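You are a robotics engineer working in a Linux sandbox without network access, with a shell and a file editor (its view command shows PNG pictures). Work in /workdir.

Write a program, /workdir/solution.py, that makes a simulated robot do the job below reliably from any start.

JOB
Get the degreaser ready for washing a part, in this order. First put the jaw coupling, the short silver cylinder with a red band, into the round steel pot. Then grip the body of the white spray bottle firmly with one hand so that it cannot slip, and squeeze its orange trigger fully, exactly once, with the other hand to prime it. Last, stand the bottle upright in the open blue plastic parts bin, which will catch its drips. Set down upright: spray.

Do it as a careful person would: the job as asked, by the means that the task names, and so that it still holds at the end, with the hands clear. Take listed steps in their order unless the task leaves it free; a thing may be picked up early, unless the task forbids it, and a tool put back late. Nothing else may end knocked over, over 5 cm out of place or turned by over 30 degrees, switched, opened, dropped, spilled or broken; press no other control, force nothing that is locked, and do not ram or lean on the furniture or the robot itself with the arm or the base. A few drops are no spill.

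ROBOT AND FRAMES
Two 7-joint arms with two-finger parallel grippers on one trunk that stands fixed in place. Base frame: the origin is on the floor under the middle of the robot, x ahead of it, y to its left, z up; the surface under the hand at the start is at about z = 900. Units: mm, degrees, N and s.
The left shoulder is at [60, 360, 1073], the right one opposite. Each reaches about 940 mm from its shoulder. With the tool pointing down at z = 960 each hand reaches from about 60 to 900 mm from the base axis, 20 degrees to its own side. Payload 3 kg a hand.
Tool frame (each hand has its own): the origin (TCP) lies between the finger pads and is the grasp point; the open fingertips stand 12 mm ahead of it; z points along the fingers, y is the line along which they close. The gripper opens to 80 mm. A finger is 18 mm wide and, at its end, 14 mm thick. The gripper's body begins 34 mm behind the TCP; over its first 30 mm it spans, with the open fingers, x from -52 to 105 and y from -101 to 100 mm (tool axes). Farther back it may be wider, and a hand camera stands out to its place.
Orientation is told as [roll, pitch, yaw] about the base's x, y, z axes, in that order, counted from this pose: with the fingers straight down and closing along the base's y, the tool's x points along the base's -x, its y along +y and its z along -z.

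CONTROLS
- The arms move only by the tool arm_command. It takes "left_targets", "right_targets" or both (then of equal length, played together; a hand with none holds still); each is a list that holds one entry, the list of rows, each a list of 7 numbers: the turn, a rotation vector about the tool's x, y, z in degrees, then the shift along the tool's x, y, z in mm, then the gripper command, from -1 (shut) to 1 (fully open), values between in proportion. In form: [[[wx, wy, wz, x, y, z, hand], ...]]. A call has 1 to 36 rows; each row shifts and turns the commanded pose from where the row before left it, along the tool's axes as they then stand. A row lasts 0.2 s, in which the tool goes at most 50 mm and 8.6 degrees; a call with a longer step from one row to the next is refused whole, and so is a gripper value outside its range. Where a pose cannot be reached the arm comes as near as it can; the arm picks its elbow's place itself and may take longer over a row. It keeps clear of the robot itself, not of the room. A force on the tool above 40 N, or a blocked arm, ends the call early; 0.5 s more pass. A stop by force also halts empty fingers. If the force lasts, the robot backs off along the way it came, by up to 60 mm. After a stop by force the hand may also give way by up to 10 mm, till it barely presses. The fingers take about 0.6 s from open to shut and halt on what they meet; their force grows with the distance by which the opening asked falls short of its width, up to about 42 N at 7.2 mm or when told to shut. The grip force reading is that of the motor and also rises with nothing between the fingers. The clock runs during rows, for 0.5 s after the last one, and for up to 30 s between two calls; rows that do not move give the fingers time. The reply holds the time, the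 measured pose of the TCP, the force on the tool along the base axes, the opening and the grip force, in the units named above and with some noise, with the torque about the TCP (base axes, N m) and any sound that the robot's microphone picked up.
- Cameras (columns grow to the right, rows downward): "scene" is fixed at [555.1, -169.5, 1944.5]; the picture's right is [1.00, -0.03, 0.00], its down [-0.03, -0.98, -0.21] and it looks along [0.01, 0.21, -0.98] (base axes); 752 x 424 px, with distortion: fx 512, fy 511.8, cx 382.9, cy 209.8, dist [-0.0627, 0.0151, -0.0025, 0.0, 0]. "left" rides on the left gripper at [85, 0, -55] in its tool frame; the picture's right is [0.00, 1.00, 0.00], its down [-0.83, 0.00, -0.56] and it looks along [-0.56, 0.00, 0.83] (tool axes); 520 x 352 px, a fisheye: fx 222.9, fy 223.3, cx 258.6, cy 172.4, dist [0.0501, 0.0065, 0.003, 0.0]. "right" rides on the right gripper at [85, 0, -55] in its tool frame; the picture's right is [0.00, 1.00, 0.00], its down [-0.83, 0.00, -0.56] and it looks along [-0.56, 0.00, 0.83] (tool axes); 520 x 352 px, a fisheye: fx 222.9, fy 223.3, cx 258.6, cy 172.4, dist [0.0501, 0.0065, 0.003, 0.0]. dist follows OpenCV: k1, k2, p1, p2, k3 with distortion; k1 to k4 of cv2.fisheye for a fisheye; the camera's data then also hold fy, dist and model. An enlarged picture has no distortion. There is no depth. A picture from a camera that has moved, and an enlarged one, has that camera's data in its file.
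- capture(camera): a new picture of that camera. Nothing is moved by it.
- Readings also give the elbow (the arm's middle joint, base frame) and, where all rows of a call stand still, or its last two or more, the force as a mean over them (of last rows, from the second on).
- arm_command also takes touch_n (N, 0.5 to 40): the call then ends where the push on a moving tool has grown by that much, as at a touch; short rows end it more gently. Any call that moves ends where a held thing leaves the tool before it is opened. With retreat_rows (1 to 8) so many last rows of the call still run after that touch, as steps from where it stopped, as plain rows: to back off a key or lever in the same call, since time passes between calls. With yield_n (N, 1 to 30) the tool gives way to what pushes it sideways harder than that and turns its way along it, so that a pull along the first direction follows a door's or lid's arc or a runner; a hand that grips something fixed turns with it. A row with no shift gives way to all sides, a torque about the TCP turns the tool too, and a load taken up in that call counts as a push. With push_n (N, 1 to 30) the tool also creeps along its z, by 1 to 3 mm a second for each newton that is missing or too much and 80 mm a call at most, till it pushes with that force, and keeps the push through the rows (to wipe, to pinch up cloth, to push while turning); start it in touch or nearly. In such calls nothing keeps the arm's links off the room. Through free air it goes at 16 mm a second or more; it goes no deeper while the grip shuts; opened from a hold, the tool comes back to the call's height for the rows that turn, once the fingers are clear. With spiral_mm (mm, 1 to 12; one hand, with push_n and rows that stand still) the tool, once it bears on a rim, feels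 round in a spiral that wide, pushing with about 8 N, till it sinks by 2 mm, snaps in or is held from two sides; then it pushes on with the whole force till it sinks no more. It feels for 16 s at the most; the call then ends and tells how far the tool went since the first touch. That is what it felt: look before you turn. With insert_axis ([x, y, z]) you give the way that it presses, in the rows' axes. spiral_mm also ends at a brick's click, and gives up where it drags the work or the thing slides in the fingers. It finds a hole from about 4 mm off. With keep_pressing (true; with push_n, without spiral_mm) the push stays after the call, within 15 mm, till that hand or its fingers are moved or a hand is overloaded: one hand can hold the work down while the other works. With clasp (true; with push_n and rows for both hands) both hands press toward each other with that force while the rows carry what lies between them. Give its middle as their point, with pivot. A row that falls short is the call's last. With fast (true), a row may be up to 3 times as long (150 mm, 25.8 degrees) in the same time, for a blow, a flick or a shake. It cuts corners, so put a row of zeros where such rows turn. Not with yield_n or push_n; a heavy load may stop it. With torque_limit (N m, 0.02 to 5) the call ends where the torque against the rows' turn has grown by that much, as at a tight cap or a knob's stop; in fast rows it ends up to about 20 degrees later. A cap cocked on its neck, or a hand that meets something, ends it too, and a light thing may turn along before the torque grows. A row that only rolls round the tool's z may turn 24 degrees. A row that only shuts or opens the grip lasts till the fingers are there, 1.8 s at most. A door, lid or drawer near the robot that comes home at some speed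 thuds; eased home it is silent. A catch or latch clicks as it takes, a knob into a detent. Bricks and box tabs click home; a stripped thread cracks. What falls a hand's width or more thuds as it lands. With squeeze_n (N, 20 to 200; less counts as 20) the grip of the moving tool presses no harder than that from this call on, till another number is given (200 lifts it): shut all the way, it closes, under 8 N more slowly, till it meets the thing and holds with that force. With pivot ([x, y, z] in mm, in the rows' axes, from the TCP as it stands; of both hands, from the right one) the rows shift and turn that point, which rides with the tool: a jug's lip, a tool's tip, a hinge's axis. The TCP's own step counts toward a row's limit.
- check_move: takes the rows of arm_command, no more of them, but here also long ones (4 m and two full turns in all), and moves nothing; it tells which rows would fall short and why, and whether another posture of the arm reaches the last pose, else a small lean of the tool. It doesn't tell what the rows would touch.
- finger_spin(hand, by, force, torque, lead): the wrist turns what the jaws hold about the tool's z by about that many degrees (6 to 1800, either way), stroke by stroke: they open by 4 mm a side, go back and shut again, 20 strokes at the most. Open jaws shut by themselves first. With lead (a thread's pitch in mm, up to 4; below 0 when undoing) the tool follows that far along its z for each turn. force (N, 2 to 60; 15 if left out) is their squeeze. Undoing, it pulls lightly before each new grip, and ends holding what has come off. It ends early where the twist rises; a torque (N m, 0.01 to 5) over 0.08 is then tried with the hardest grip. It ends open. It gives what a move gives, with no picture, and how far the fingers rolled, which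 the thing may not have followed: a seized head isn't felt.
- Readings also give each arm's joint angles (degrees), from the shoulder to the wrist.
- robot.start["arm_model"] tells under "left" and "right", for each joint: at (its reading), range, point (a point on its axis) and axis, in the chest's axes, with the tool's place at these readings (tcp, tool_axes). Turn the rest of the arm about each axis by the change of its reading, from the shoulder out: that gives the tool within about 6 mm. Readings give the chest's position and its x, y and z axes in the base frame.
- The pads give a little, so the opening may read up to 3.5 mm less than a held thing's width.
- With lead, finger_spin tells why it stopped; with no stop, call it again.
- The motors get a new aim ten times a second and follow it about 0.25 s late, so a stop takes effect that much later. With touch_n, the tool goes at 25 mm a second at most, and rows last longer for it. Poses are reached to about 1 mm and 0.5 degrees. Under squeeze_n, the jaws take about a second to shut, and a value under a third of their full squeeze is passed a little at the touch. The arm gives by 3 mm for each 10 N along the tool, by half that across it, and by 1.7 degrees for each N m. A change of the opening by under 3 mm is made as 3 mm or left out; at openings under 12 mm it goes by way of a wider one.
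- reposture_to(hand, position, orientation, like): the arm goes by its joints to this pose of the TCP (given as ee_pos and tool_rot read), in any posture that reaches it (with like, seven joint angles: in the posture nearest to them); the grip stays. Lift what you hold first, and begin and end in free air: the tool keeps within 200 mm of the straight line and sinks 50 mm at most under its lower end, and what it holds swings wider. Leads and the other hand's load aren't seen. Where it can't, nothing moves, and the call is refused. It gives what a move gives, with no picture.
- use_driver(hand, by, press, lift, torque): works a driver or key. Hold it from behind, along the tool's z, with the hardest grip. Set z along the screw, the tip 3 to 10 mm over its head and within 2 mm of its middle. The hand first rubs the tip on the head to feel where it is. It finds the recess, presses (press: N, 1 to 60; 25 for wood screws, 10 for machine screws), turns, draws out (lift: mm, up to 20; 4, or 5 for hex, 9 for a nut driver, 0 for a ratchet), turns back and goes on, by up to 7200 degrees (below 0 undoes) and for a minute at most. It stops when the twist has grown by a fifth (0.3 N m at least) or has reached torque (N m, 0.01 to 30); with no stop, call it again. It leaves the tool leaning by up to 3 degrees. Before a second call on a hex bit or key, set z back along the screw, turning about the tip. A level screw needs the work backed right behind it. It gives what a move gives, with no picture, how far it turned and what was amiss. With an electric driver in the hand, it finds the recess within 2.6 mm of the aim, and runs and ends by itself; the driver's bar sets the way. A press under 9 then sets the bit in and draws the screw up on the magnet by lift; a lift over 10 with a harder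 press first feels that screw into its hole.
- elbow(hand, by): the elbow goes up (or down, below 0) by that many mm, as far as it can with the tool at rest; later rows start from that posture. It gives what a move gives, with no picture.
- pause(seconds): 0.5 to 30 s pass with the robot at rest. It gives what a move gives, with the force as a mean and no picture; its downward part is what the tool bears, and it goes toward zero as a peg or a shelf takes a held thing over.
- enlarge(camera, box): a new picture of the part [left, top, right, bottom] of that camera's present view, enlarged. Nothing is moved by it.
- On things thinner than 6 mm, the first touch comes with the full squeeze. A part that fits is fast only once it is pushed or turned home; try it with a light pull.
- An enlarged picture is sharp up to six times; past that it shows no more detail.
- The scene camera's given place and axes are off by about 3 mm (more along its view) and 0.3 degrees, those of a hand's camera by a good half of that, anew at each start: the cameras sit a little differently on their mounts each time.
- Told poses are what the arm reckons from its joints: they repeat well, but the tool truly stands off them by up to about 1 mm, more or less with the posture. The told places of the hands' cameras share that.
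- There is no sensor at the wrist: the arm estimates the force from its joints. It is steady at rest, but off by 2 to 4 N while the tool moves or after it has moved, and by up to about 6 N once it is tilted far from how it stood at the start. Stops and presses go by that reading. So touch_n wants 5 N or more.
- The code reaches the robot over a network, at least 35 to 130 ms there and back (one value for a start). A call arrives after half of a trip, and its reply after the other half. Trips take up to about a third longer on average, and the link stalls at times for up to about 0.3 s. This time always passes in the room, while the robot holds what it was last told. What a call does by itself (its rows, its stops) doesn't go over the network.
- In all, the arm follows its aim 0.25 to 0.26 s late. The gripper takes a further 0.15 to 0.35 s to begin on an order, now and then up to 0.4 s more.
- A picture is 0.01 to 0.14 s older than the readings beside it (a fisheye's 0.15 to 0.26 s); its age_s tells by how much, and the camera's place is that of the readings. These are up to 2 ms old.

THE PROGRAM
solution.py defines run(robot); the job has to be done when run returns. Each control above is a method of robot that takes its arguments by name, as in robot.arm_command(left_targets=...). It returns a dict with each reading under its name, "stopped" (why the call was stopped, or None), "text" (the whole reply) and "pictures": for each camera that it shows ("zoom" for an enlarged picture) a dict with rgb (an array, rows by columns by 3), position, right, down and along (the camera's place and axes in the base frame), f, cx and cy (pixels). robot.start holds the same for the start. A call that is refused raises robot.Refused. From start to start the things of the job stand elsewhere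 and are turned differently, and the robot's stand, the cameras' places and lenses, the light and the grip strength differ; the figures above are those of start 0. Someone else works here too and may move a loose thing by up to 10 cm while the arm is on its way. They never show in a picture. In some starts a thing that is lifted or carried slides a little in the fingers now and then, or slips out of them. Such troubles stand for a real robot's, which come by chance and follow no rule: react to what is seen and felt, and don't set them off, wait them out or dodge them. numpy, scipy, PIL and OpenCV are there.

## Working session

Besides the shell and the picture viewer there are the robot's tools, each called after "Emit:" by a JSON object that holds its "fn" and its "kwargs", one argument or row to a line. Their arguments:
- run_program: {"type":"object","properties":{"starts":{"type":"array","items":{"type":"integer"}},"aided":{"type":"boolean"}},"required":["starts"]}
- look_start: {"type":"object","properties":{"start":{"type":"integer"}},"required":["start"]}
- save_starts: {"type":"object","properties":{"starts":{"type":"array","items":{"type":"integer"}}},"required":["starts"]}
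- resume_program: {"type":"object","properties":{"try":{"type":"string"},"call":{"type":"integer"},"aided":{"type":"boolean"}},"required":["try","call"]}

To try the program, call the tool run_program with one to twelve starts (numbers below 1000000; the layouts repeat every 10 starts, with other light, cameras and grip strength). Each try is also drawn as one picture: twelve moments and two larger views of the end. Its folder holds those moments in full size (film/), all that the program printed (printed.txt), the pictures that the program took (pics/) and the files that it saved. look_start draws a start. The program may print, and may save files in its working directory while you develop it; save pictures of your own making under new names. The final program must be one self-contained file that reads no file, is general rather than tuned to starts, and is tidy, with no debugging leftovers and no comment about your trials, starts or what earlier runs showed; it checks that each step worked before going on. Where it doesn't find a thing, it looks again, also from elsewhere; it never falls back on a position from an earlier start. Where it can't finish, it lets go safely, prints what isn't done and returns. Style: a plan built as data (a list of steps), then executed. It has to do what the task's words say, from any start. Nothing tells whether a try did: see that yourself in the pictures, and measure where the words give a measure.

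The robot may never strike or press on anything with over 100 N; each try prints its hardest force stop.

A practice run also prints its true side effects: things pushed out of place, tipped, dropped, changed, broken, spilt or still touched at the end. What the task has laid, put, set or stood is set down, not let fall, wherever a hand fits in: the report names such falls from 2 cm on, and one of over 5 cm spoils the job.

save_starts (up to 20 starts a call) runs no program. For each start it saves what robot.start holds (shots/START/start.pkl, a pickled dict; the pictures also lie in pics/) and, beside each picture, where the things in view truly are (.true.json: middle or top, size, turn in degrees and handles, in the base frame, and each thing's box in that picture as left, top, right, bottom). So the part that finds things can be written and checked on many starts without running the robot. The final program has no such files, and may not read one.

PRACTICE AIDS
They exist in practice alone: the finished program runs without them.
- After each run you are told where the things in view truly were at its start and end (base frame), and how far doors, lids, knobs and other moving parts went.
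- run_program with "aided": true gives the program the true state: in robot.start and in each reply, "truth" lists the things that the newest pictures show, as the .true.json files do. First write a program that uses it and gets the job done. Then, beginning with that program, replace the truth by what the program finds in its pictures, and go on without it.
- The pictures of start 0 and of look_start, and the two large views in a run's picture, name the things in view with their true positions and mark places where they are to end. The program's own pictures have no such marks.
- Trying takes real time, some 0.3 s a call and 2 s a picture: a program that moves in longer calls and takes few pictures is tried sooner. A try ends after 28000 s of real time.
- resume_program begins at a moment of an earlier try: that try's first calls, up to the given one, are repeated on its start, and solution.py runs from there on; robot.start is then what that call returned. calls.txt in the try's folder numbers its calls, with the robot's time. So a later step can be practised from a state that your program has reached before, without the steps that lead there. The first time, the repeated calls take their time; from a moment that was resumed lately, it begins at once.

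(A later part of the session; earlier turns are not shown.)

Emit:
{"fn": "run_program", "kwargs": {
  "starts": [13,4,5,20,21,22,23,24,26,27,28,29],
  "aided": true
}}

```text
start 13: the program ran to its end; ended at 302 s after 186 calls; force stops 0; side effects: none; picture: runs/013_start13/film.png
truly, at the start (base frame, mm): jaw coupling middle [756.0, -225.0, 928.0], turned -11.0 degrees; oil pot middle [569.0, 132.0, 940.0], turned -155.0 degrees; degreaser spray middle [799.0, 96.0, 1035.0], turned -8.0 degrees; degreaser spray trigger middle [762.0, 101.0, 1125.0], turned to -0.0 degrees (shut 0.0, open 20.0); blue parts bin top [908.0, 296.0, 904.0], turned 2.0 degrees; housing blank middle [400.0, 220.0, 915.0], turned -93.0 degrees; sponge middle [420.0, -220.0, 916.0]; housing blank middle [400.0, 100.0, 915.0], turned -86.0 degrees; belt pulley middle [650.0, -234.0, 915.0], turned -93.0 degrees; housing blank middle [400.0, -20.0, 915.0], turned -79.0 degrees
truly, at the end (base frame, mm): jaw coupling middle [565.0, 126.0, 934.0], turned 60.0 degrees; oil pot middle [569.0, 132.0, 940.0], turned -155.0 degrees; degreaser spray middle [914.0, 299.0, 1039.0], turned -77.0 degrees; degreaser spray trigger middle [906.0, 334.0, 1129.0], turned to -0.0 degrees (shut 0.0, open 20.0); bow shackle middle [400.0, -506.0, 910.0], turned -93.0 degrees; housing blank middle [400.0, 220.0, 915.0], turned -93.0 degrees; bow shackle middle [520.0, -506.0, 910.0], turned -86.0 degrees; sponge middle [420.0, -220.0, 916.0]
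truly, parts that move: degreaser spray trigger turns from 0 (shut) to 20 (open) degrees: -0 at the start, -0 to 20 on the way, -0 at the end; main bench screw drawer slides from 0 (shut) to 400 (open) mm: 0 at the start, 0 to 0 on the way, 0 at the end
Done: put the jaw coupling into the pot
Done: hold the bottle and squeeze its trigger once
Done: stand the bottle in the bin

start 4: the program ran to its end; ended at 304 s after 184 calls; force stops 0; side effects: none; picture: runs/013_start4/film.png
truly, at the start (base frame, mm): jaw coupling middle [713.0, -268.0, 928.0], turned -34.0 degrees; oil pot middle [631.0, -39.0, 940.0], turned -26.0 degrees; degreaser spray middle [792.0, -142.0, 1035.0], turned -75.0 degrees; degreaser spray trigger middle [783.0, -106.0, 1125.0], turned to -0.0 degrees (shut 0.0, open 20.0); blue parts bin top [849.0, 167.0, 904.0], turned 77.0 degrees; belt pulley middle [600.0, -399.0, 915.0], turned -93.0 degrees; sponge middle [370.0, -220.0, 916.0]; bow shackle middle [470.0, -506.0, 910.0], turned -86.0 degrees; blue parts bin middle [849.0, 167.0, 945.0], turned 77.0 degrees; hand file middle [750.0, -500.0, 911.0], turned -93.0 degrees
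truly, at the end (base frame, mm): jaw coupling middle [630.0, -38.0, 934.0], turned -45.0 degrees; oil pot middle [631.0, -39.0, 940.0], turned -26.0 degrees; degreaser spray middle [849.0, 168.0, 1039.0], turned -15.0 degrees; degreaser spray trigger middle [813.0, 177.0, 1129.0], turned to -0.0 degrees (shut 0.0, open 20.0); bow shackle middle [350.0, -506.0, 910.0], turned -93.0 degrees; bow shackle middle [470.0, -506.0, 910.0], turned -86.0 degrees; housing blank middle [350.0, 220.0, 915.0], turned -93.0 degrees; sponge middle [370.0, -220.0, 916.0]
truly, parts that move: degreaser spray trigger turns from 0 (shut) to 20 (open) degrees: -0 at the start, -0 to 20 on the way, -0 at the end
Done: put the jaw coupling into the pot
Done: hold the bottle and squeeze its trigger once
Done: stand the bottle in the bin

start 5: the program ran to its end; ended at 360 s after 223 calls; force stops 0; side effects: none; picture: runs/013_start5/film.png
truly, at the start (base frame, mm): jaw coupling middle [633.0, -123.0, 928.0], turned -78.0 degrees; oil pot middle [642.0, 31.0, 940.0], turned 53.0 degrees; degreaser spray middle [758.0, -119.0, 1035.0], turned -178.0 degrees; degreaser spray trigger middle [795.0, -118.0, 1125.0], turned to -0.0 degrees (shut 0.0, open 20.0); blue parts bin top [812.0, 240.0, 904.0], turned -160.0 degrees; housing blank middle [400.0, 220.0, 915.0], turned -93.0 degrees; sponge middle [420.0, -220.0, 916.0]; housing blank middle [400.0, 100.0, 915.0], turned -86.0 degrees; belt pulley middle [650.0, -406.0, 915.0], turned -93.0 degrees; blue parts bin middle [812.0, 240.0, 945.0], turned -160.0 degrees; bow shackle middle [520.0, -506.0, 910.0], turned -86.0 degrees
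truly, at the end (base frame, mm): jaw coupling middle [642.0, 28.0, 934.0], turned -63.0 degrees; oil pot middle [643.0, 29.0, 940.0], turned 54.0 degrees; degreaser spray middle [810.0, 245.0, 1039.0], turned -80.0 degrees; degreaser spray trigger middle [804.0, 281.0, 1129.0], turned to -0.0 degrees (shut 0.0, open 20.0); bow shackle middle [400.0, -506.0, 910.0], turned -93.0 degrees; housing blank middle [400.0, 220.0, 915.0], turned -93.0 degrees; bow shackle middle [520.0, -506.0, 910.0], turned -86.0 degrees; sponge middle [420.0, -220.0, 916.0]
truly, parts that move: degreaser spray trigger turns from 0 (shut) to 20 (open) degrees: -0 at the start, -0 to 20 on the way, -0 at the end; main bench screw drawer slides from 0 (shut) to 400 (open) mm: 0 at the start, 0 to 0 on the way, 0 at the end
Done: put the jaw coupling into the pot
Done: hold the bottle and squeeze its trigger once
Setback: no clear way on with the bottle
Done: stand the bottle in the bin

start 20: the program ran to its end; ended at 302 s after 184 calls; force stops 0; side effects: none; picture: runs/013_start20/film.png
truly, at the start (base frame, mm): jaw coupling middle [775.0, -229.0, 928.0], turned 113.0 degrees; oil pot middle [574.0, 49.0, 940.0], turned -29.0 degrees; degreaser spray middle [752.0, 116.0, 1035.0], turned 1.0 degrees; degreaser spray trigger middle [715.0, 115.0, 1125.0], turned to -0.0 degrees (shut 0.0, open 20.0); blue parts bin top [635.0, 256.0, 904.0], turned -98.0 degrees; blue parts bin middle [635.0, 256.0, 945.0], turned -98.0 degrees; belt pulley middle [591.0, -320.0, 915.0], turned -93.0 degrees; sponge middle [420.0, -220.0, 916.0]; housing blank middle [400.0, 220.0, 915.0], turned -93.0 degrees
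truly, at the end (base frame, mm): jaw coupling middle [574.0, 47.0, 934.0], turned 135.0 degrees; oil pot middle [575.0, 48.0, 940.0], turned -28.0 degrees; degreaser spray middle [634.0, 257.0, 1039.0], turned -46.0 degrees; degreaser spray trigger middle [608.0, 283.0, 1129.0], turned to -0.0 degrees (shut 0.0, open 20.0); bow shackle middle [400.0, -506.0, 910.0], turned -93.0 degrees; housing blank middle [400.0, 220.0, 915.0], turned -93.0 degrees; bow shackle middle [520.0, -506.0, 910.0], turned -86.0 degrees; sponge middle [420.0, -220.0, 916.0]
truly, parts that move: degreaser spray trigger turns from 0 (shut) to 20 (open) degrees: -0 at the start, -0 to 20 on the way, -0 at the end; main bench screw drawer slides from 0 (shut) to 400 (open) mm: 0 at the start, 0 to 0 on the way, 0 at the end
Done: put the jaw coupling into the pot
Done: hold the bottle and squeeze its trigger once
Done: stand the bottle in the bin

start 21: the program ran to its end; ended at 266 s after 176 calls; force stops 0; side effects: none; picture: runs/013_start21/film.png
truly, at the start (base frame, mm): jaw coupling middle [690.0, -462.0, 928.0], turned 85.0 degrees; oil pot middle [616.0, -112.0, 940.0], turned -19.0 degrees; degreaser spray middle [796.0, -220.0, 1035.0], turned 179.0 degrees; degreaser spray trigger middle [833.0, -221.0, 1125.0], turned to -0.0 degrees (shut 0.0, open 20.0); blue parts bin top [626.0, 244.0, 904.0], turned 126.0 degrees; belt pulley middle [600.0, -456.0, 915.0], turned -93.0 degrees; bow shackle middle [470.0, -556.0, 910.0], turned -86.0 degrees; housing blank middle [350.0, 50.0, 915.0], turned -86.0 degrees; sponge middle [370.0, -270.0, 916.0]; housing blank middle [350.0, -70.0, 915.0], turned -79.0 degrees; housing blank middle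 [350.0, 170.0, 915.0], turned -93.0 degrees; bow shackle middle [350.0, -556.0, 910.0], turned -93.0 degrees; blue parts bin middle [626.0, 244.0, 945.0], turned 126.0 degrees; hand file middle [750.0, -550.0, 911.0], turned -93.0 degrees
truly, at the end (base frame, mm): jaw coupling middle [616.0, -116.0, 934.0], turned 151.0 degrees; oil pot middle [617.0, -113.0, 940.0], turned -17.0 degrees; degreaser spray middle [626.0, 244.0, 1039.0], turned -154.0 degrees; degreaser spray trigger middle [659.0, 260.0, 1129.0], turned to -0.0 degrees (shut 0.0, open 20.0); bow shackle middle [350.0, -556.0, 910.0], turned -93.0 degrees; sponge middle [370.0, -270.0, 916.0]; bow shackle middle [470.0, -556.0, 910.0], turned -86.0 degrees
truly, parts that move: degreaser spray trigger turns from 0 (shut) to 20 (open) degrees: -0 at the start, -0 to 20 on the way, -0 at the end
Setback: the coupling is no longer where it was
Done: put the jaw coupling into the pot
Done: hold the bottle and squeeze its trigger once
Done: stand the bottle in the bin

start 22: the program ran to its end; ended at 440 s after 242 calls; force stops 0; side effects: none; picture: runs/013_start22/film.png
truly, at the start (base frame, mm): jaw coupling middle [705.0, -166.0, 928.0], turned -61.0 degrees; oil pot middle [559.0, 322.0, 940.0], turned 90.0 degrees; degreaser spray middle [818.0, -140.0, 1035.0], turned -99.0 degrees; degreaser spray trigger middle [824.0, -103.0, 1125.0], turned to -0.0 degrees (shut 0.0, open 20.0); blue parts bin top [702.0, 117.0, 904.0], turned -20.0 degrees; housing blank middle [350.0, 150.0, 915.0], turned -86.0 degrees; housing blank middle [350.0, 270.0, 915.0], turned -93.0 degrees; belt pulley middle [600.0, -321.0, 915.0], turned -93.0 degrees; blue parts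 bin middle [702.0, 117.0, 945.0], turned -20.0 degrees; housing blank middle [350.0, 30.0, 915.0], turned -79.0 degrees; sponge middle [370.0, -170.0, 916.0]; bow shackle middle [470.0, -456.0, 910.0], turned -86.0 degrees; hand file middle [750.0, -450.0, 911.0], turned -93.0 degrees; bow shackle middle [350.0, -456.0, 910.0], turned -93.0 degrees
truly, at the end (base frame, mm): jaw coupling middle [562.0, 320.0, 934.0], turned -61.0 degrees; oil pot middle [560.0, 323.0, 940.0], turned 89.0 degrees; degreaser spray middle [819.0, -139.0, 1035.0], turned -98.0 degrees; degreaser spray trigger middle [825.0, -103.0, 1125.0], turned to -0.0 degrees (shut 0.0, open 20.0); blue parts bin top [702.0, 117.0, 904.0], turned -20.0 degrees; bow shackle middle [350.0, -456.0, 910.0], turned -93.0 degrees; housing blank middle [350.0, 270.0, 915.0], turned -93.0 degrees; bow shackle middle [470.0, -456.0, 910.0], turned -86.0 degrees
truly, parts that move: degreaser spray trigger turns from 0 (shut) to 20 (open) degrees: -0 at the start, -0 to 20 on the way, -0 at the end
Setback: the left hand was stopped in row 14 (left hand): the held thing left the tool; the commanded pose is now the measured one
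Setback: the left hand was stopped in row 8 (left hand): the held thing left the tool; the commanded pose is now the measured one
Done: put the jaw coupling into the pot
Done: hold the bottle and squeeze its trigger once
Setback: found no way to reach the things
Setback: found no way to reach the things
Setback: found no way to reach the things
Setback: found no way to reach the things
Setback: found no way to reach the things
Setback: found no way to reach the things
Not done: stand the bottle in the bin

start 23: the program ran to its end; ended at 358 s after 218 calls; force stops 0; side effects: none; picture: runs/013_start23/film.png
truly, at the start (base frame, mm): jaw coupling middle [756.0, -225.0, 928.0], turned -11.0 degrees; oil pot middle [569.0, 132.0, 940.0], turned -155.0 degrees; degreaser spray middle [799.0, 96.0, 1035.0], turned -8.0 degrees; degreaser spray trigger middle [762.0, 101.0, 1125.0], turned to -0.0 degrees (shut 0.0, open 20.0); blue parts bin top [908.0, 296.0, 904.0], turned 2.0 degrees; belt pulley middle [650.0, -234.0, 915.0], turned -93.0 degrees; sponge middle [420.0, -220.0, 916.0]; housing blank middle [400.0, 220.0, 915.0], turned -93.0 degrees; housing blank middle [400.0, 100.0, 915.0], turned -86.0 degrees; housing blank middle [400.0, -20.0, 915.0], turned -79.0 degrees; bow shackle middle [520.0, -506.0, 910.0], turned -86.0 degrees; hand file middle [800.0, -500.0, 911.0], turned -93.0 degrees
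truly, at the end (base frame, mm): jaw coupling middle [570.0, 133.0, 934.0], turned 60.0 degrees; oil pot middle [569.0, 132.0, 940.0], turned -155.0 degrees; degreaser spray middle [897.0, 296.0, 1039.0], turned -82.0 degrees; degreaser spray trigger middle [892.0, 332.0, 1129.0], turned to -0.0 degrees (shut 0.0, open 20.0); bow shackle middle [400.0, -506.0, 910.0], turned -93.0 degrees; housing blank middle [400.0, 220.0, 915.0], turned -93.0 degrees; bow shackle middle [520.0, -506.0, 910.0], turned -86.0 degrees; sponge middle [420.0, -220.0, 916.0]
truly, parts that move: degreaser spray trigger turns from 0 (shut) to 20 (open) degrees: -0 at the start, -0 to 20 on the way, -0 at the end; main bench screw drawer slides from 0 (shut) to 400 (open) mm: 0 at the start, 0 to 0 on the way, 0 at the end
Setback: the right hand was stopped in row 13 (right hand): the held thing left the tool; the commanded pose is now the measured one
Done: put the jaw coupling into the pot
Done: hold the bottle and squeeze its trigger once
Done: stand the bottle in the bin

start 24: the program ran to its end; ended at 339 s after 191 calls; force stops 0; side effects: none; picture: runs/013_start24/film.png
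truly, at the start (base frame, mm): jaw coupling middle [713.0, -268.0, 928.0], turned -34.0 degrees; oil pot middle [631.0, -39.0, 940.0], turned -26.0 degrees; degreaser spray middle [792.0, -142.0, 1035.0], turned -75.0 degrees; degreaser spray trigger middle [783.0, -106.0, 1125.0], turned to -0.0 degrees (shut 0.0, open 20.0); blue parts bin top [849.0, 167.0, 904.0], turned 77.0 degrees; belt pulley middle [600.0, -399.0, 915.0], turned -93.0 degrees; hand file middle [750.0, -500.0, 911.0], turned -93.0 degrees; bow shackle middle [470.0, -506.0, 910.0], turned -86.0 degrees; housing blank middle [350.0, 220.0, 915.0], turned -93.0 degrees; sponge middle [370.0, -220.0, 916.0]; housing blank middle [350.0, 100.0, 915.0], turned -86.0 degrees; blue parts bin middle [849.0, 167.0, 945.0], turned 77.0 degrees; housing blank middle [350.0, -20.0, 915.0], turned -79.0 degrees; bow shackle middle [350.0, -506.0, 910.0], turned -93.0 degrees
truly, at the end (base frame, mm): jaw coupling middle [630.0, -39.0, 934.0], turned -60.0 degrees; oil pot middle [630.0, -39.0, 940.0], turned -26.0 degrees; degreaser spray middle [846.0, 172.0, 1039.0], turned -25.0 degrees; degreaser spray trigger middle [812.0, 187.0, 1129.0], turned to -0.0 degrees (shut 0.0, open 20.0); bow shackle middle [350.0, -506.0, 910.0], turned -93.0 degrees; bow shackle middle [470.0, -506.0, 910.0], turned -86.0 degrees; housing blank middle [350.0, 220.0, 915.0], turned -93.0 degrees; sponge middle [370.0, -220.0, 916.0]
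truly, parts that move: degreaser spray trigger turns from 0 (shut) to 20 (open) degrees: -0 at the start, -0 to 20 on the way, -0 at the end
Done: put the jaw coupling into the pot
Done: hold the bottle and squeeze its trigger once
Done: stand the bottle in the bin

start 26: the program ran to its end; ended at 310 s after 196 calls; force stops 0; side effects: none; picture: runs/013_start26/film.png
truly, at the start (base frame, mm): jaw coupling middle [773.0, -247.0, 928.0], turned -154.0 degrees; oil pot middle [523.0, -22.0, 940.0], turned 19.0 degrees; degreaser spray middle [722.0, 122.0, 1035.0], turned -177.0 degrees; degreaser spray trigger middle [758.0, 124.0, 1125.0], turned to -0.0 degrees (shut 0.0, open 20.0); blue parts bin top [502.0, 312.0, 904.0], turned -168.0 degrees; blue parts bin middle [502.0, 312.0, 945.0], turned -168.0 degrees; housing blank middle [350.0, 220.0, 915.0], turned -93.0 degrees; belt pulley middle [600.0, -261.0, 915.0], turned -93.0 degrees; housing blank middle [350.0, 100.0, 915.0], turned -86.0 degrees; sponge middle [370.0, -220.0, 916.0]; housing blank middle [350.0, -20.0, 915.0], turned -79.0 degrees
truly, at the end (base frame, mm): jaw coupling middle [522.0, -24.0, 934.0], turned -150.0 degrees; oil pot middle [523.0, -24.0, 940.0], turned 21.0 degrees; degreaser spray middle [506.0, 310.0, 1039.0], turned 138.0 degrees; degreaser spray trigger middle [533.0, 286.0, 1129.0], turned to -0.0 degrees (shut 0.0, open 20.0); bow shackle middle [350.0, -506.0, 910.0], turned -93.0 degrees; bow shackle middle [470.0, -506.0, 910.0], turned -86.0 degrees; housing blank middle [350.0, 220.0, 915.0], turned -93.0 degrees; sponge middle [370.0, -220.0, 916.0]; blue parts bin middle [504.0, 318.0, 945.0], turned -168.0 degrees
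truly, parts that move: degreaser spray trigger turns from 0 (shut) to 20 (open) degrees: -0 at the start, -0 to 20 on the way, -0 at the end
Setback: the coupling is no longer where it was
Done: put the jaw coupling into the pot
Setback: touched something on the way to the bottle's body
Done: hold the bottle and squeeze its trigger once
Done: stand the bottle in the bin

start 27: the program ran to its end; ended at 370 s after 223 calls; force stops 0; side effects: none; picture: runs/013_start27/film.png
truly, at the start (base frame, mm): jaw coupling middle [749.0, -318.0, 928.0], turned -164.0 degrees; oil pot middle [695.0, -194.0, 940.0], turned -6.0 degrees; degreaser spray middle [574.0, -213.0, 1035.0], turned 121.0 degrees; degreaser spray trigger middle [593.0, -245.0, 1125.0], turned to -0.0 degrees (shut 0.0, open 20.0); blue parts bin top [718.0, 249.0, 904.0], turned 144.0 degrees; sponge middle [420.0, -220.0, 916.0]; blue parts bin middle [718.0, 249.0, 945.0], turned 144.0 degrees; bow shackle middle [400.0, -506.0, 910.0], turned -93.0 degrees; bow shackle middle [520.0, -506.0, 910.0], turned -86.0 degrees; housing blank middle [400.0, 100.0, 915.0], turned -86.0 degrees; housing blank middle [400.0, 220.0, 915.0], turned -93.0 degrees; belt pulley middle [650.0, -472.0, 915.0], turned -93.0 degrees; housing blank middle [400.0, -20.0, 915.0], turned -79.0 degrees
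truly, at the end (base frame, mm): jaw coupling middle [698.0, -192.0, 934.0], turned -165.0 degrees; oil pot middle [697.0, -194.0, 940.0], turned -5.0 degrees; degreaser spray middle [717.0, 249.0, 1039.0], turned -150.0 degrees; degreaser spray trigger middle [749.0, 268.0, 1129.0], turned to -0.0 degrees (shut 0.0, open 20.0); bow shackle middle [400.0, -506.0, 910.0], turned -93.0 degrees; housing blank middle [400.0, 220.0, 915.0], turned -93.0 degrees; bow shackle middle [520.0, -506.0, 910.0], turned -86.0 degrees; sponge middle [420.0, -220.0, 916.0]
truly, parts that move: degreaser spray trigger turns from 0 (shut) to 20 (open) degrees: -0 at the start, -0 to 20 on the way, -0 at the end; main bench screw drawer slides from 0 (shut) to 400 (open) mm: 0 at the start, 0 to 0 on the way, 0 at the end; main bench gauge drawer slides from 0 (shut) to 400 (open) mm: 0 at the start, 0 to 0 on the way, 0 at the end
Done: put the jaw coupling into the pot
Done: hold the bottle and squeeze its trigger once
Done: stand the bottle in the bin

start 28: the program ran to its end; ended at 551 s after 357 calls; force stops 0; side effects: none; picture: runs/013_start28/film.png
truly, at the start (base frame, mm): jaw coupling middle [649.0, 133.0, 928.0], turned -96.0 degrees; oil pot middle [611.0, 271.0, 940.0], turned -123.0 degrees; degreaser spray middle [756.0, 94.0, 1035.0], turned -146.0 degrees; degreaser spray trigger middle [787.0, 115.0, 1125.0], turned to -0.0 degrees (shut 0.0, open 20.0); blue parts bin top [874.0, 326.0, 904.0], turned -112.0 degrees; sponge middle [470.0, -170.0, 916.0]; housing blank middle [450.0, 30.0, 915.0], turned -79.0 degrees; housing blank middle [450.0, 270.0, 915.0], turned -93.0 degrees; belt pulley middle [700.0, -166.0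, 915.0], turned -93.0 degrees; housing blank middle [450.0, 150.0, 915.0], turned -86.0 degrees
truly, at the end (base frame, mm): jaw coupling middle [609.0, 273.0, 934.0], turned -105.0 degrees; oil pot middle [611.0, 271.0, 940.0], turned -123.0 degrees; degreaser spray middle [885.0, 324.0, 1039.0], turned -167.0 degrees; degreaser spray trigger middle [921.0, 332.0, 1129.0], turned to -0.0 degrees (shut 0.0, open 20.0); blue parts bin top [874.0, 326.0, 904.0], turned -112.0 degrees; bow shackle middle [450.0, -456.0, 910.0], turned -93.0 degrees; housing blank middle [450.0, 270.0, 915.0], turned -93.0 degrees
truly, parts that move: degreaser spray trigger turns from 0 (shut) to 20 (open) degrees: -0 at the start, -0 to 20 on the way, -0 at the end; main bench screw drawer slides from 0 (shut) to 400 (open) mm: 0 at the start, 0 to 0 on the way, 0 at the end
Setback: the coupling has shifted
Setback: the coupling has shifted
Setback: the coupling has shifted
Setback: the coupling has shifted
Setback: the coupling has shifted
Setback: the coupling has shifted
Setback: the left hand was stopped in row 7 (left hand): the held thing left the tool; the commanded pose is now the measured one
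Done: put the jaw coupling into the pot
Done: hold the bottle and squeeze its trigger once
Done: stand the bottle in the bin

start 29: the program ran to its end; ended at 304 s after 191 calls; force stops 0; side effects: none; picture: runs/013_start29/film.png
truly, at the start (base frame, mm): jaw coupling middle [770.0, -253.0, 928.0], turned -48.0 degrees; oil pot middle [469.0, 163.0, 940.0], turned 77.0 degrees; degreaser spray middle [706.0, -118.0, 1035.0], turned -170.0 degrees; degreaser spray trigger middle [743.0, -111.0, 1125.0], turned to -0.0 degrees (shut 0.0, open 20.0); blue parts bin top [675.0, 209.0, 904.0], turned -15.0 degrees; belt pulley middle [600.0, -253.0, 915.0], turned -93.0 degrees; blue parts bin middle [675.0, 209.0, 945.0], turned -15.0 degrees; sponge middle [370.0, -270.0, 916.0]; housing blank middle [350.0, 170.0, 915.0], turned -93.0 degrees; housing blank middle [350.0, 50.0, 915.0], turned -86.0 degrees; housing blank middle [350.0, -70.0, 915.0], turned -79.0 degrees
truly, at the end (base frame, mm): jaw coupling middle [472.0, 165.0, 934.0], turned -60.0 degrees; oil pot middle [474.0, 163.0, 940.0], turned 79.0 degrees; degreaser spray middle [680.0, 212.0, 1039.0], turned -144.0 degrees; degreaser spray trigger middle [710.0, 234.0, 1129.0], turned to -0.0 degrees (shut 0.0, open 20.0); blue parts bin top [675.0, 209.0, 904.0], turned -15.0 degrees; bow shackle middle [350.0, -556.0, 910.0], turned -93.0 degrees; sponge middle [370.0, -270.0, 916.0]; bow shackle middle [470.0, -556.0, 910.0], turned -86.0 degrees
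truly, parts that move: degreaser spray trigger turns from 0 (shut) to 20 (open) degrees: -0 at the start, -0 to 20 on the way, -0 at the end
Done: put the jaw coupling into the pot
Done: hold the bottle and squeeze its trigger once
Done: stand the bottle in the bin
```

```bash
cd /workdir && for s in 22 28; do echo "=== $s"; grep -E "CARRY|PRIME|STOP|heard|shut|PRINT|survey (coup|bott)|False|inhand" runs/013_start$s/log.txt | cut -c1-150 | head -62; done
```

```text
=== 22
[ 11    10] survey coupling [704.0, -162.0, 900.0, 0.0] err [-0.7, 3.8, 0.0, 0.0] tilt 0
[ 11    10] survey bottle [816.0, -139.0, 900.0, 82.0] err [-1.6, 3.6, 0.0, 1.1] tilt 0
[ 11    10] CARRY coupling left coupling turn 0 tilt 75 over 0 [704.0, -162.0, 900.0, -30.0] -> [556.0, 322.0, 906.0, 0.0] pot
[ 22    35]   inhand [3.0, 0.0, -27.0, 0.0] z 955.3 w 52.0
[ 22    35] shut left 52.0 43.5
[ 26    47] STOP stopped in row 14 (left hand): the held thing left the tool; the commanded pose is now the measured one
[ 26    47] heard: thud
[ 26    47]   inhand [7.0, -18.0, -138.0, 0.0] z 1065.7 w 0.0
[ 26    47] PRINT Setback: the left hand was stopped in row 14 (left hand): the held thing left the tool; the commanded pose is now the measured one
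[ 33    54] changes False [('coupling', 'err [156.0, -382.0, 0.0, 0.0] tilt 0'), ('pot', 'err [-3.1, -0.1, 0.0, 0.0] tilt 0'), ('bottle', 'err [-1.6, 
[ 44    65] survey coupling [544.0, 218.0, 900.0, 0.0] err [-3.2, 1.2, 0.0, 0.0] tilt 0
[ 44    65] survey bottle [816.0, -139.0, 900.0, 82.0] err [-2.0, 3.6, 0.0, 0.8] tilt 0
[ 44    65] CARRY coupling left coupling turn 0 tilt 90 over 150 [544.0, 218.0, 900.0, -75.0] -> [556.0, 322.0, 906.0, -60.0] pot
[ 56    92]   inhand [2.0, -0.0, -26.0, 0.0] z 954.0 w 52.9
[ 56    92] shut left 52.9 44.2
[ 59    99] shut left 38.0 44.1
[ 60   101] STOP stopped in row 8 (left hand): the held thing left the tool; the commanded pose is now the measured one
[ 60   101]   inhand [3.0, 5.0, -100.0, 0.0] z 1027.6 w 0.0
[ 60   101] PRINT Setback: the left hand was stopped in row 8 (left hand): the held thing left the tool; the commanded pose is now the measured one
[ 67   108] changes False [('coupling', 'err [-2.5, 4.9, 0.0, 0.0] tilt 0'), ('pot', 'err [-3.0, 0.0, 0.0, 0.0] tilt 0'), ('bottle', 'err [-2.0, 3.6, 
[ 78   121] survey coupling [546.0, 215.0, 900.0, 0.0] err [-3.4, 0.8, 0.0, 0.0] tilt 0
[ 78   121] survey bottle [816.0, -139.0, 900.0, 82.0] err [-1.5, 3.5, 0.0, 1.0] tilt 0
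[ 78   121] CARRY coupling left coupling turn 0 tilt 90 over 150 [546.0, 215.0, 900.0, -75.0] -> [556.0, 322.0, 906.0, -60.0] pot
[ 90   147]   inhand [1.0, 1.0, -26.0, 0.0] z 954.3 w 53.4
[ 90   147] shut left 53.4 44.0
[ 93   154]   inhand [6.0, 0.0, -27.0, 0.0] z 955.0 w 38.0
[ 93   154] shut left 38.0 43.7
[104   173]   inhand [6.0, 0.0, -31.0, 1.0] z 965.9 w 37.7
[120   187] survey bottle [816.0, -139.0, 900.0, 82.0] err [-1.7, 4.1, 0.0, 0.6] tilt 0
[120   187] PRINT Done: put the jaw coupling into the pot
[120   187] PRIME right body turn 0 tilt 30 over 150 | left trigger turn -90 tilt 15 over 0
[137   216] shut right 54.3 44.5
[157   241] heard: click
[157   241] shut left 50.6 43.5
[176   268] survey bottle [817.0, -139.0, 900.0, 83.0] err [-1.6, 2.8, 0.0, 0.7] tilt 0
[176   268] PRINT Done: hold the bottle and squeeze its trigger once
[176   268] PRINT Setback: found no way to reach the things
[180   288] changes False [('pot', 'err [-3.5, -0.1, 0.0, 0.0] tilt 0'), ('bottle', 'err [-1.6, 2.8, 0.0, 0.7] tilt 0'), ('bin', 'err [-0.1, -0.9, 0.0
[187   293] survey bottle [817.0, -139.0, 900.0, 82.0] err [-2.0, 3.2, 0.0, 0.3] tilt 0
[187   293] PRINT Setback: found no way to reach the things
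[191   316] changes False [('pot', 'err [-3.5, -0.1, 0.0, 0.0] tilt 0'), ('bottle', 'err [-2.0, 3.2, 0.0, 0.3] tilt 0'), ('bin', 'err [-0.4, -1.3, 0.0
[198   321] survey bottle [817.0, -139.0, 900.0, 82.0] err [-2.0, 3.1, 0.0, -0.0] tilt 0
[198   321] PRINT Setback: found no way to reach the things
[202   346] changes False [('pot', 'err [-3.5, -0.1, 0.0, 0.0] tilt 0'), ('bottle', 'err [-2.0, 3.1, 0.0, -0.0] tilt 0'), ('bin', 'err [-0.1, -0.9, 0.
[209   350] survey bottle [817.0, -139.0, 900.0, 82.0] err [-1.7, 3.0, 0.0, 0.2] tilt 0
[209   350] PRINT Setback: found no way to reach the things
[213   374] changes False [('pot', 'err [-3.5, -0.1, 0.0, 0.0] tilt 0'), ('bottle', 'err [-1.7, 3.0, 0.0, 0.2] tilt 0'), ('bin', 'err [-1.0, -1.3, 0.0
[220   378] survey bottle [817.0, -139.0, 900.0, 82.0] err [-1.8, 3.3, 0.0, 0.2] tilt 0
[220   378] PRINT Setback: found no way to reach the things
[224   402] changes False [('pot', 'err [-3.5, -0.0, 0.0, 0.0] tilt 0'), ('bottle', 'err [-1.8, 3.3, 0.0, 0.2] tilt 0'), ('bin', 'err [-1.0, -1.3, 0.0
[231   407] survey bottle [817.0, -139.0, 900.0, 82.0] err [-1.6, 3.4, 0.0, 0.1] tilt 0
[231   407] PRINT Setback: found no way to reach the things
[235   430] changes False [('pot', 'err [-3.5, -0.1, 0.0, 0.0] tilt 0'), ('bottle', 'err [-1.6, 3.4, 0.0, 0.1] tilt 0'), ('bin', 'err [-0.4, -1.3, 0.0
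[242   435] survey bottle [817.0, -139.0, 900.0, 82.0] err [-1.8, 2.8, 0.0, 0.1] tilt 0
[242   435] PRINT Not done: stand the bottle in the bin
=== 28
[  9     8] survey coupling [650.0, 130.0, 900.0, 0.0] err [0.9, -2.9, 0.0, 0.0] tilt 0
[  9     8] survey bottle [758.0, 92.0, 900.0, 33.0] err [4.9, -0.0, 0.0, -1.2] tilt 0
[  9     8] CARRY coupling left coupling turn 0 tilt 90 over 150 [650.0, 130.0, 900.0, -60.0] -> [614.0, 268.0, 906.0, -45.0] pot
[ 19    30] track left coupling False [650.0, 131.0, 900.0, 0.0] err [0.6, -1.7, 0.0, 0.0] tilt 0 tcp z 954.2
[ 19    30] PRINT Setback: the coupling has shifted
[ 24    34] changes False [('coupling', 'err [0.6, -1.7, 0.0, 0.0] tilt 0'), ('pot', 'err [3.2, -2.9, 0.0, 0.0] tilt 0'), ('bottle', 'err [4.9, -0.0, 
[ 33    44] survey coupling [650.0, 130.0, 900.0, 0.0] err [1.0, -2.9, 0.0, 0.0] tilt 0
[ 33    44] survey bottle [758.0, 92.0, 900.0, 33.0] err [4.3, -0.2, 0.0, -1.5] tilt 0
[ 33    44] CARRY coupling left coupling turn 0 tilt 90 over 150 [650.0, 130.0, 900.0, -60.0] -> [614.0, 268.0, 906.0, -45.0] pot
[ 43    66] track left coupling False [650.0, 131.0, 900.0, 0.0] err [1.2, -1.7, 0.0, 0.0] tilt 0 tcp z 954.1
[ 43    66] PRINT Setback: the coupling has shifted
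[ 48    70] changes False [('coupling', 'err [1.2, -1.7, 0.0, 0.0] tilt 0'), ('pot', 'err [3.2, -2.9, 0.0, 0.0] tilt 0'), ('bottle', 'err [4.3, -0.2, 
[ 57    81] survey coupling [650.0, 130.0, 900.0, 0.0] err [1.0, -2.9, 0.0, 0.0] tilt 0
[ 57    81] survey bottle [758.0, 92.0, 900.0, 33.0] err [4.3, -0.3, 0.0, -1.5] tilt 0
[ 57    81] CARRY coupling left coupling turn 0 tilt 90 over 150 [650.0, 130.0, 900.0, -60.0] -> [614.0, 268.0, 906.0, -45.0] pot
[ 67   103] track left coupling False [650.0, 131.0, 900.0, 0.0] err [0.7, -1.7, 0.0, 0.0] tilt 0 tcp z 954.2
[ 67   103] PRINT Setback: the coupling has shifted
[ 72   108] changes False [('coupling', 'err [0.7, -1.7, 0.0, 0.0] tilt 0'), ('pot', 'err [3.2, -2.9, 0.0, 0.0] tilt 0'), ('bottle', 'err [4.3, -0.3, 
[ 81   118] survey coupling [651.0, 130.0, 900.0, 0.0] err [1.7, -2.9, 0.0, 0.0] tilt 0
[ 81   118] survey bottle [758.0, 92.0, 900.0, 33.0] err [4.3, -0.2, 0.0, -1.0] tilt 0
[ 81   118] CARRY coupling left coupling turn 0 tilt 90 over 150 [651.0, 130.0, 900.0, -60.0] -> [614.0, 268.0, 906.0, -45.0] pot
[ 91   140] track left coupling False [650.0, 131.0, 900.0, 0.0] err [0.9, -1.7, 0.0, 0.0] tilt 0 tcp z 954.5
[ 91   140] PRINT Setback: the coupling has shifted
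[ 96   145] changes False [('coupling', 'err [0.9, -1.7, 0.0, 0.0] tilt 0'), ('pot', 'err [3.2, -2.9, 0.0, 0.0] tilt 0'), ('bottle', 'err [4.3, -0.2, 
[105   155] survey coupling [650.0, 130.0, 900.0, 0.0] err [1.2, -2.7, 0.0, 0.0] tilt 0
[105   155] survey bottle [758.0, 92.0, 900.0, 33.0] err [4.3, -0.1, 0.0, -1.0] tilt 0
[105   155] CARRY coupling right coupling turn 0 tilt 90 over 0 [650.0, 130.0, 900.0, -60.0] -> [570.0, 30.0, 900.0, -45.0] None
[116   180]   inhand [1.0, -0.0, -26.0, 0.0] z 953.5 w 53.0
[116   180] shut right 53.0 31.8
[135   210] survey coupling [572.0, 27.0, 900.0, 0.0] err [0.6, -2.4, 0.0, 0.0] tilt 0
[135   210] survey bottle [758.0, 92.0, 900.0, 33.0] err [4.2, -0.6, 0.0, -1.4] tilt 0
[135   210] CARRY coupling left coupling turn 0 tilt 90 over 150 [572.0, 27.0, 900.0, -45.0] -> [614.0, 268.0, 906.0, -15.0] pot
[145   232] track left coupling False [573.0, 27.0, 900.0, 0.0] err [1.8, -1.7, 0.0, 0.0] tilt 0 tcp z 953.5
[145   232] PRINT Setback: the coupling has shifted
[150   237] changes False [('coupling', 'err [1.8, -1.7, 0.0, 0.0] tilt 0'), ('pot', 'err [3.1, -2.9, 0.0, 0.0] tilt 0'), ('bottle', 'err [4.2, -0.6, 
[160   247] survey coupling [571.0, 27.0, 900.0, 0.0] err [0.1, -2.4, 0.0, 0.0] tilt 0
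[160   247] survey bottle [757.0, 92.0, 900.0, 33.0] err [3.8, -0.3, 0.0, -1.4] tilt 0
[160   247] CARRY coupling left coupling turn 0 tilt 90 over 150 [571.0, 27.0, 900.0, -45.0] -> [614.0, 268.0, 906.0, -15.0] pot
[170   270] track left coupling False [573.0, 27.0, 900.0, 0.0] err [1.8, -1.7, 0.0, 0.0] tilt 0 tcp z 954.7
[170   270] PRINT Setback: the coupling has shifted
[175   274] changes False [('coupling', 'err [1.8, -1.7, 0.0, 0.0] tilt 0'), ('pot', 'err [3.1, -2.9, 0.0, 0.0] tilt 0'), ('bottle', 'err [3.8, -0.3, 
[184   283] survey coupling [572.0, 27.0, 900.0, 0.0] err [0.6, -2.4, 0.0, 0.0] tilt 0
[184   283] survey bottle [757.0, 91.0, 900.0, 33.0] err [3.5, -1.1, 0.0, -0.5] tilt 0
[184   283] CARRY coupling left coupling turn 0 tilt 75 over 150 [572.0, 27.0, 900.0, -45.0] -> [614.0, 268.0, 906.0, -15.0] pot
[195   307]   inhand [-2.0, 1.0, -26.0, 0.0] z 954.3 w 53.0
[195   307] shut left 53.0 31.9
[198   315] shut left 37.9 31.8
[199   317] STOP stopped in row 7 (left hand): the held thing left the tool; the commanded pose is now the measured one
[199   317]   inhand [-6.0, 16.0, -87.0, 0.0] z 1015.3 w 28.0
[199   317] PRINT Setback: the left hand was stopped in row 7 (left hand): the held thing left the tool; the commanded pose is now the measured one
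[206   324] changes False [('coupling', 'err [4.8, -16.2, 0.0, 0.0] tilt 0'), ('pot', 'err [3.1, -2.9, 0.0, 0.0] tilt 0'), ('bottle', 'err [3.5, -1.1,
[217   336] survey coupling [568.0, 41.0, 900.0, 0.0] err [1.2, -2.4, 0.0, 0.0] tilt 0
[217   336] survey bottle [759.0, 90.0, 900.0, 35.0] err [5.3, -1.9, 0.0, 0.8] tilt 0
[217   336] CARRY coupling left coupling turn 0 tilt 75 over 150 [568.0, 41.0, 900.0, -30.0] -> [613.0, 268.0, 906.0, -15.0] pot
[229   363]   inhand [-4.0, 1.0, -27.0, 0.0] z 955.1 w 37.9
[229   363] shut left 37.9 31.8
[255   395] survey bottle [758.0, 91.0, 900.0, 33.0] err [4.7, -1.6, 0.0, -0.6] tilt 0
[255   395] PRINT Done: put the jaw coupling into the pot
[255   395] PRIME right body turn 0 tilt 30 over 150 | left trigger turn -90 tilt 15 over 150
[273   424] shut right 54.4 31.9
[293   450] heard: click
[293   450] shut left 50.2 30.8
```

```bash
cd /workdir && for s in 13 4 5 20 21 23 24 26 27 29; do echo "=== $s"; grep -E "CARRY|PRIME|STOP|heard|shut|Setback|False" runs/013_start$s/log.txt | cut -c10-135 | sed 's/\.0//g'; done
```

```text
=== 13
8] CARRY coupling right coupling turn 0 tilt 90 over 150 [756, -223, 900, 15] -> [570, 132, 906, 60] pot
3] shut right 37.8 20.7
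0] CARRY bottle left head turn 180 tilt 54 over 150 [806, 100, 900, 172] -> [525, -15, 900, 100] None
4] shut left 24.1 20.8
2] PRIME right body turn 0 tilt 30 over 150 | left trigger turn -90 tilt 15 over 150
3] shut right 54.6 20.8
8] heard: click
8] shut left 51.2 21.1
5] CARRY bottle left neck turn -81 tilt 20 over 150 [526, -15, 900, 99] -> [914, 295, 904, 103] bin
8] shut left 30.5 21.2
9] changes False [('bin', 'err [6, -0.5, 0, -0.7] tilt 0')]
=== 4
8] CARRY coupling right coupling turn 0 tilt 90 over 150 [712, -268, 900, 15] -> [632, -41, 906, 45] pot
4] shut right 53.3 42.7
2] shut right 37.9 42.7
6] CARRY bottle right neck turn -48 tilt 9 over 0 [799, -149, 900, 104] -> [525, -150, 900, 120] None
3] shut right 30.2 42.9
8] PRIME right body turn 0 tilt 30 over 0 | left trigger turn -90 tilt 15 over 150
9] shut right 54.7 43.3
5] heard: click
5] shut left 51.4 42.7
3] CARRY bottle left head turn 180 tilt 54 over 150 [527, -149, 900, 120] -> [853, 166, 904, 166] bin
4] shut left 23.9 43
4] changes False [('bin', 'err [4.2, -0.6, 0, -1.5] tilt 0')]
=== 5
8] CARRY coupling right coupling turn 0 tilt 90 over 150 [630, -123, 900, 45] -> [639, 32, 906, 60] pot
3] shut right 52.2 36.9
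1] PRIME left body turn 0 tilt 30 over 150 | right trigger turn 90 tilt 15 over 150
1] shut left 54.6 37.5
8] heard: click
8] shut right 51 36.3
6] CARRY bottle left head turn 0 tilt 42 over 150 [752, -114, 900, 2] -> [813, 241, 904, 329] bin
8] shut left 24 37
8] PRINT Setback: no clear way on with the bottle
4] changes False [('pot', 'err [-2.3, 1, 0, 0] tilt 0'), ('bottle', 'err [4.7, -0.4, 0, 0.4] tilt 0'), ('bin', 'err [1
6] CARRY bottle right neck turn 58 tilt 13 over 150 [752, -114, 900, 1] -> [570, -240, 900, 60] None
4] shut right 30.3 37.3
1] CARRY bottle left neck turn -81 tilt 20 over 150 [568, -236, 900, 61] -> [813, 242, 904, 101] bin
5] shut left 30 36.8
8] changes False [('bin', 'err [0.8, 1.8, 0, 2.6] tilt 0')]
=== 20
7] CARRY coupling right coupling turn 0 tilt 90 over 0 [772, -231, 900, 15] -> [572, 48, 906, 45] pot
1] shut right 38 31.9
7] CARRY bottle left head turn 180 tilt 54 over 150 [755, 115, 900, -179] -> [615, -105, 900, 100] None
8] shut left 23.9 32
9] PRIME right body turn 0 tilt 30 over 150 | left trigger turn -90 tilt 15 over 150
2] shut right 53.6 32.2
8] heard: click
8] shut left 51.7 32.1
4] CARRY bottle left neck turn -81 tilt 20 over 150 [616, -107, 900, 100] -> [636, 256, 904, 135] bin
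9] shut left 30 32.2
1] changes False [('bin', 'err [0.8, 0.4, 0, -1.3] tilt 0')]
=== 21
9] CARRY coupling right coupling turn 0 tilt 90 over 150 [685, -462, 900, 15] -> [614, -112, 906, 45] pot
6] track right coupling False [689, -463, 900, 0] err [10, -67.9, 0, 0] tilt 0 tcp z 999.4
6] PRINT Setback: the coupling is no longer where it was
8] CARRY coupling right coupling turn 0 tilt 90 over 150 [675, -395, 900, 30] -> [614, -112, 906, 60] pot
3] shut right 52.5 35.1
0] shut right 37.9 35
4] PRIME left body turn 0 tilt 30 over 150 | right trigger turn 90 tilt 15 over 0
3] shut left 54 34.5
8] heard: click
8] shut right 50.9 35
7] CARRY bottle right neck turn 81 tilt 20 over 150 [796, -224, 900, 1] -> [625, 242, 904, 25] bin
0] shut right 30.3 34.9
3] changes False [('bin', 'err [-0.8, -1.8, 0, 1.2] tilt 0')]
=== 23
0] CARRY coupling right coupling turn 0 tilt 90 over 150 [752, -225, 900, 15] -> [570, 130, 906, 60] pot
5] shut right 38 20.7
9] STOP stopped in row 13 (right hand): the held thing left the tool; the commanded pose is now the measured one
9] heard: thud
9] PRINT Setback: the right hand was stopped in row 13 (right hand): the held thing left the tool; the commanded pose is now t
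6] changes False [('coupling', 'err [-9.9, -4.5, 0, 0] tilt 0'), ('pot', 'err [0.7, -2.2, 0, 0] tilt 0'), ('bottle', '
8] CARRY coupling right coupling turn 0 tilt 90 over 0 [761, -216, 900, 15] -> [569, 130, 906, 60] pot
4] shut right 38 21.3
2] CARRY bottle left head turn 180 tilt 54 over 150 [797, 91, 900, 173] -> [525, -15, 900, 100] None
6] shut left 24 20.6
4] PRIME right body turn 0 tilt 30 over 150 | left trigger turn -90 tilt 15 over 150
5] shut right 54.6 21.3
1] heard: click
1] shut left 51.7 20.4
8] CARRY bottle left neck turn -81 tilt 20 over 150 [524, -12, 900, 100] -> [912, 296, 904, 103] bin
2] shut left 30.4 21.1
4] changes False [('bin', 'err [4.4, -0.2, 0, -1.2] tilt 0')]
=== 24
0] CARRY coupling right coupling turn 0 tilt 90 over 150 [708, -267, 900, 15] -> [627, -38, 906, 30] pot
6] shut right 53.4 30.5
4] shut right 38 30.6
4] CARRY bottle right neck turn -48 tilt 9 over 150 [786, -143, 900, 105] -> [570, 255, 900, 120] None
2] shut right 30.3 30.9
8] PRIME right body turn 0 tilt 30 over 150 | left trigger turn -90 tilt 15 over 150
3] shut right 54.3 31.4
8] heard: click
8] shut left 51.5 30.7
6] CARRY bottle left head turn 180 tilt 54 over 150 [570, 256, 900, 120] -> [849, 169, 904, 155] bin
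6] shut left 24.1 30.7
7] changes False [('bin', 'err [-0.4, 1.8, 0, 0] tilt 0')]
=== 26
9] CARRY coupling right coupling turn 0 tilt 90 over 0 [769, -249, 900, 0] -> [521, -25, 906, 30] pot
6] track right coupling False [772, -249, 900, 0] err [-90.3, -8.2, 0, 0] tilt 0 tcp z 999.6
6] PRINT Setback: the coupling is no longer where it was
0] CARRY coupling right coupling turn 0 tilt 75 over 0 [858, -243, 900, 0] -> [520, -25, 906, 30] pot
5] shut right 37.7 44.2
4] PRIME left body turn 0 tilt 30 over 150 | right trigger turn 90 tilt 15 over 150
8] STOP stopped in row 5 (left hand): the arm was blocked; the commanded pose is now the measured one
8] PRINT Setback: touched something on the way to the bottle's body
2] changes False [('pot', 'err [-2.3, -3.4, 0, 0] tilt 0'), ('bottle', 'err [0.3, -1.7, 0, -2] tilt 0'), ('bin', 'err 
4] PRIME left body turn 0 tilt 30 over 150 | right trigger turn 90 tilt 15 over 150
4] shut left 54 44.2
2] heard: click
2] shut right 51.1 43.5
1] CARRY bottle left neck turn -70 tilt 18 over 150 [718, 118, 900, 5] -> [504, 313, 904, 318] bin
6] shut left 30.3 44
6] changes False [('bin', 'err [-0.5, -4.7, 0, -0] tilt 0')]
=== 27
9] CARRY bottle left neck turn 48 tilt 9 over 150 [572, -208, 900, -58] -> [570, 75, 900, 20] None
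7] shut left 30 34.5
6] CARRY coupling right coupling turn 0 tilt 90 over 150 [747, -320, 900, 90] -> [693, -193, 906, 105] pot
2] shut right 37.7 35.3
4] CARRY bottle right neck turn 70 tilt 18 over 150 [570, 71, 900, 21] -> [615, 75, 900, 20] None
2] shut right 30 35.2
4] PRIME left body turn 0 tilt 30 over 150 | right trigger turn 90 tilt 15 over 150
5] shut left 54.4 34.9
2] heard: click
2] shut right 51.1 35
8] CARRY bottle left neck turn -81 tilt 20 over 150 [615, 70, 900, 20] -> [718, 249, 904, 30] bin
2] shut left 30 35.3
0] changes False [('bin', 'err [0, -0, 0, 0.1] tilt 0')]
=== 29
9] CARRY coupling right coupling turn 0 tilt 75 over 150 [768, -259, 900, 90] -> [470, 162, 906, 120] pot
3] shut right 53.4 29.3
1] shut right 37.8 29.3
2] CARRY bottle right neck turn 70 tilt 18 over 150 [705, -120, 900, 12] -> [570, -15, 900, 0] None
6] shut right 30.4 29.1
0] PRIME left body turn 0 tilt 30 over 150 | right trigger turn 90 tilt 15 over 150
8] shut left 54.2 28.7
5] heard: click
5] shut right 51.2 28.4
2] CARRY bottle left neck turn -81 tilt 20 over 150 [568, -16, 900, 1] -> [678, 211, 904, 37] bin
6] shut left 30.4 28.9
4] changes False [('bin', 'err [2.6, 2.4, 0, -1.5] tilt 0')]
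```

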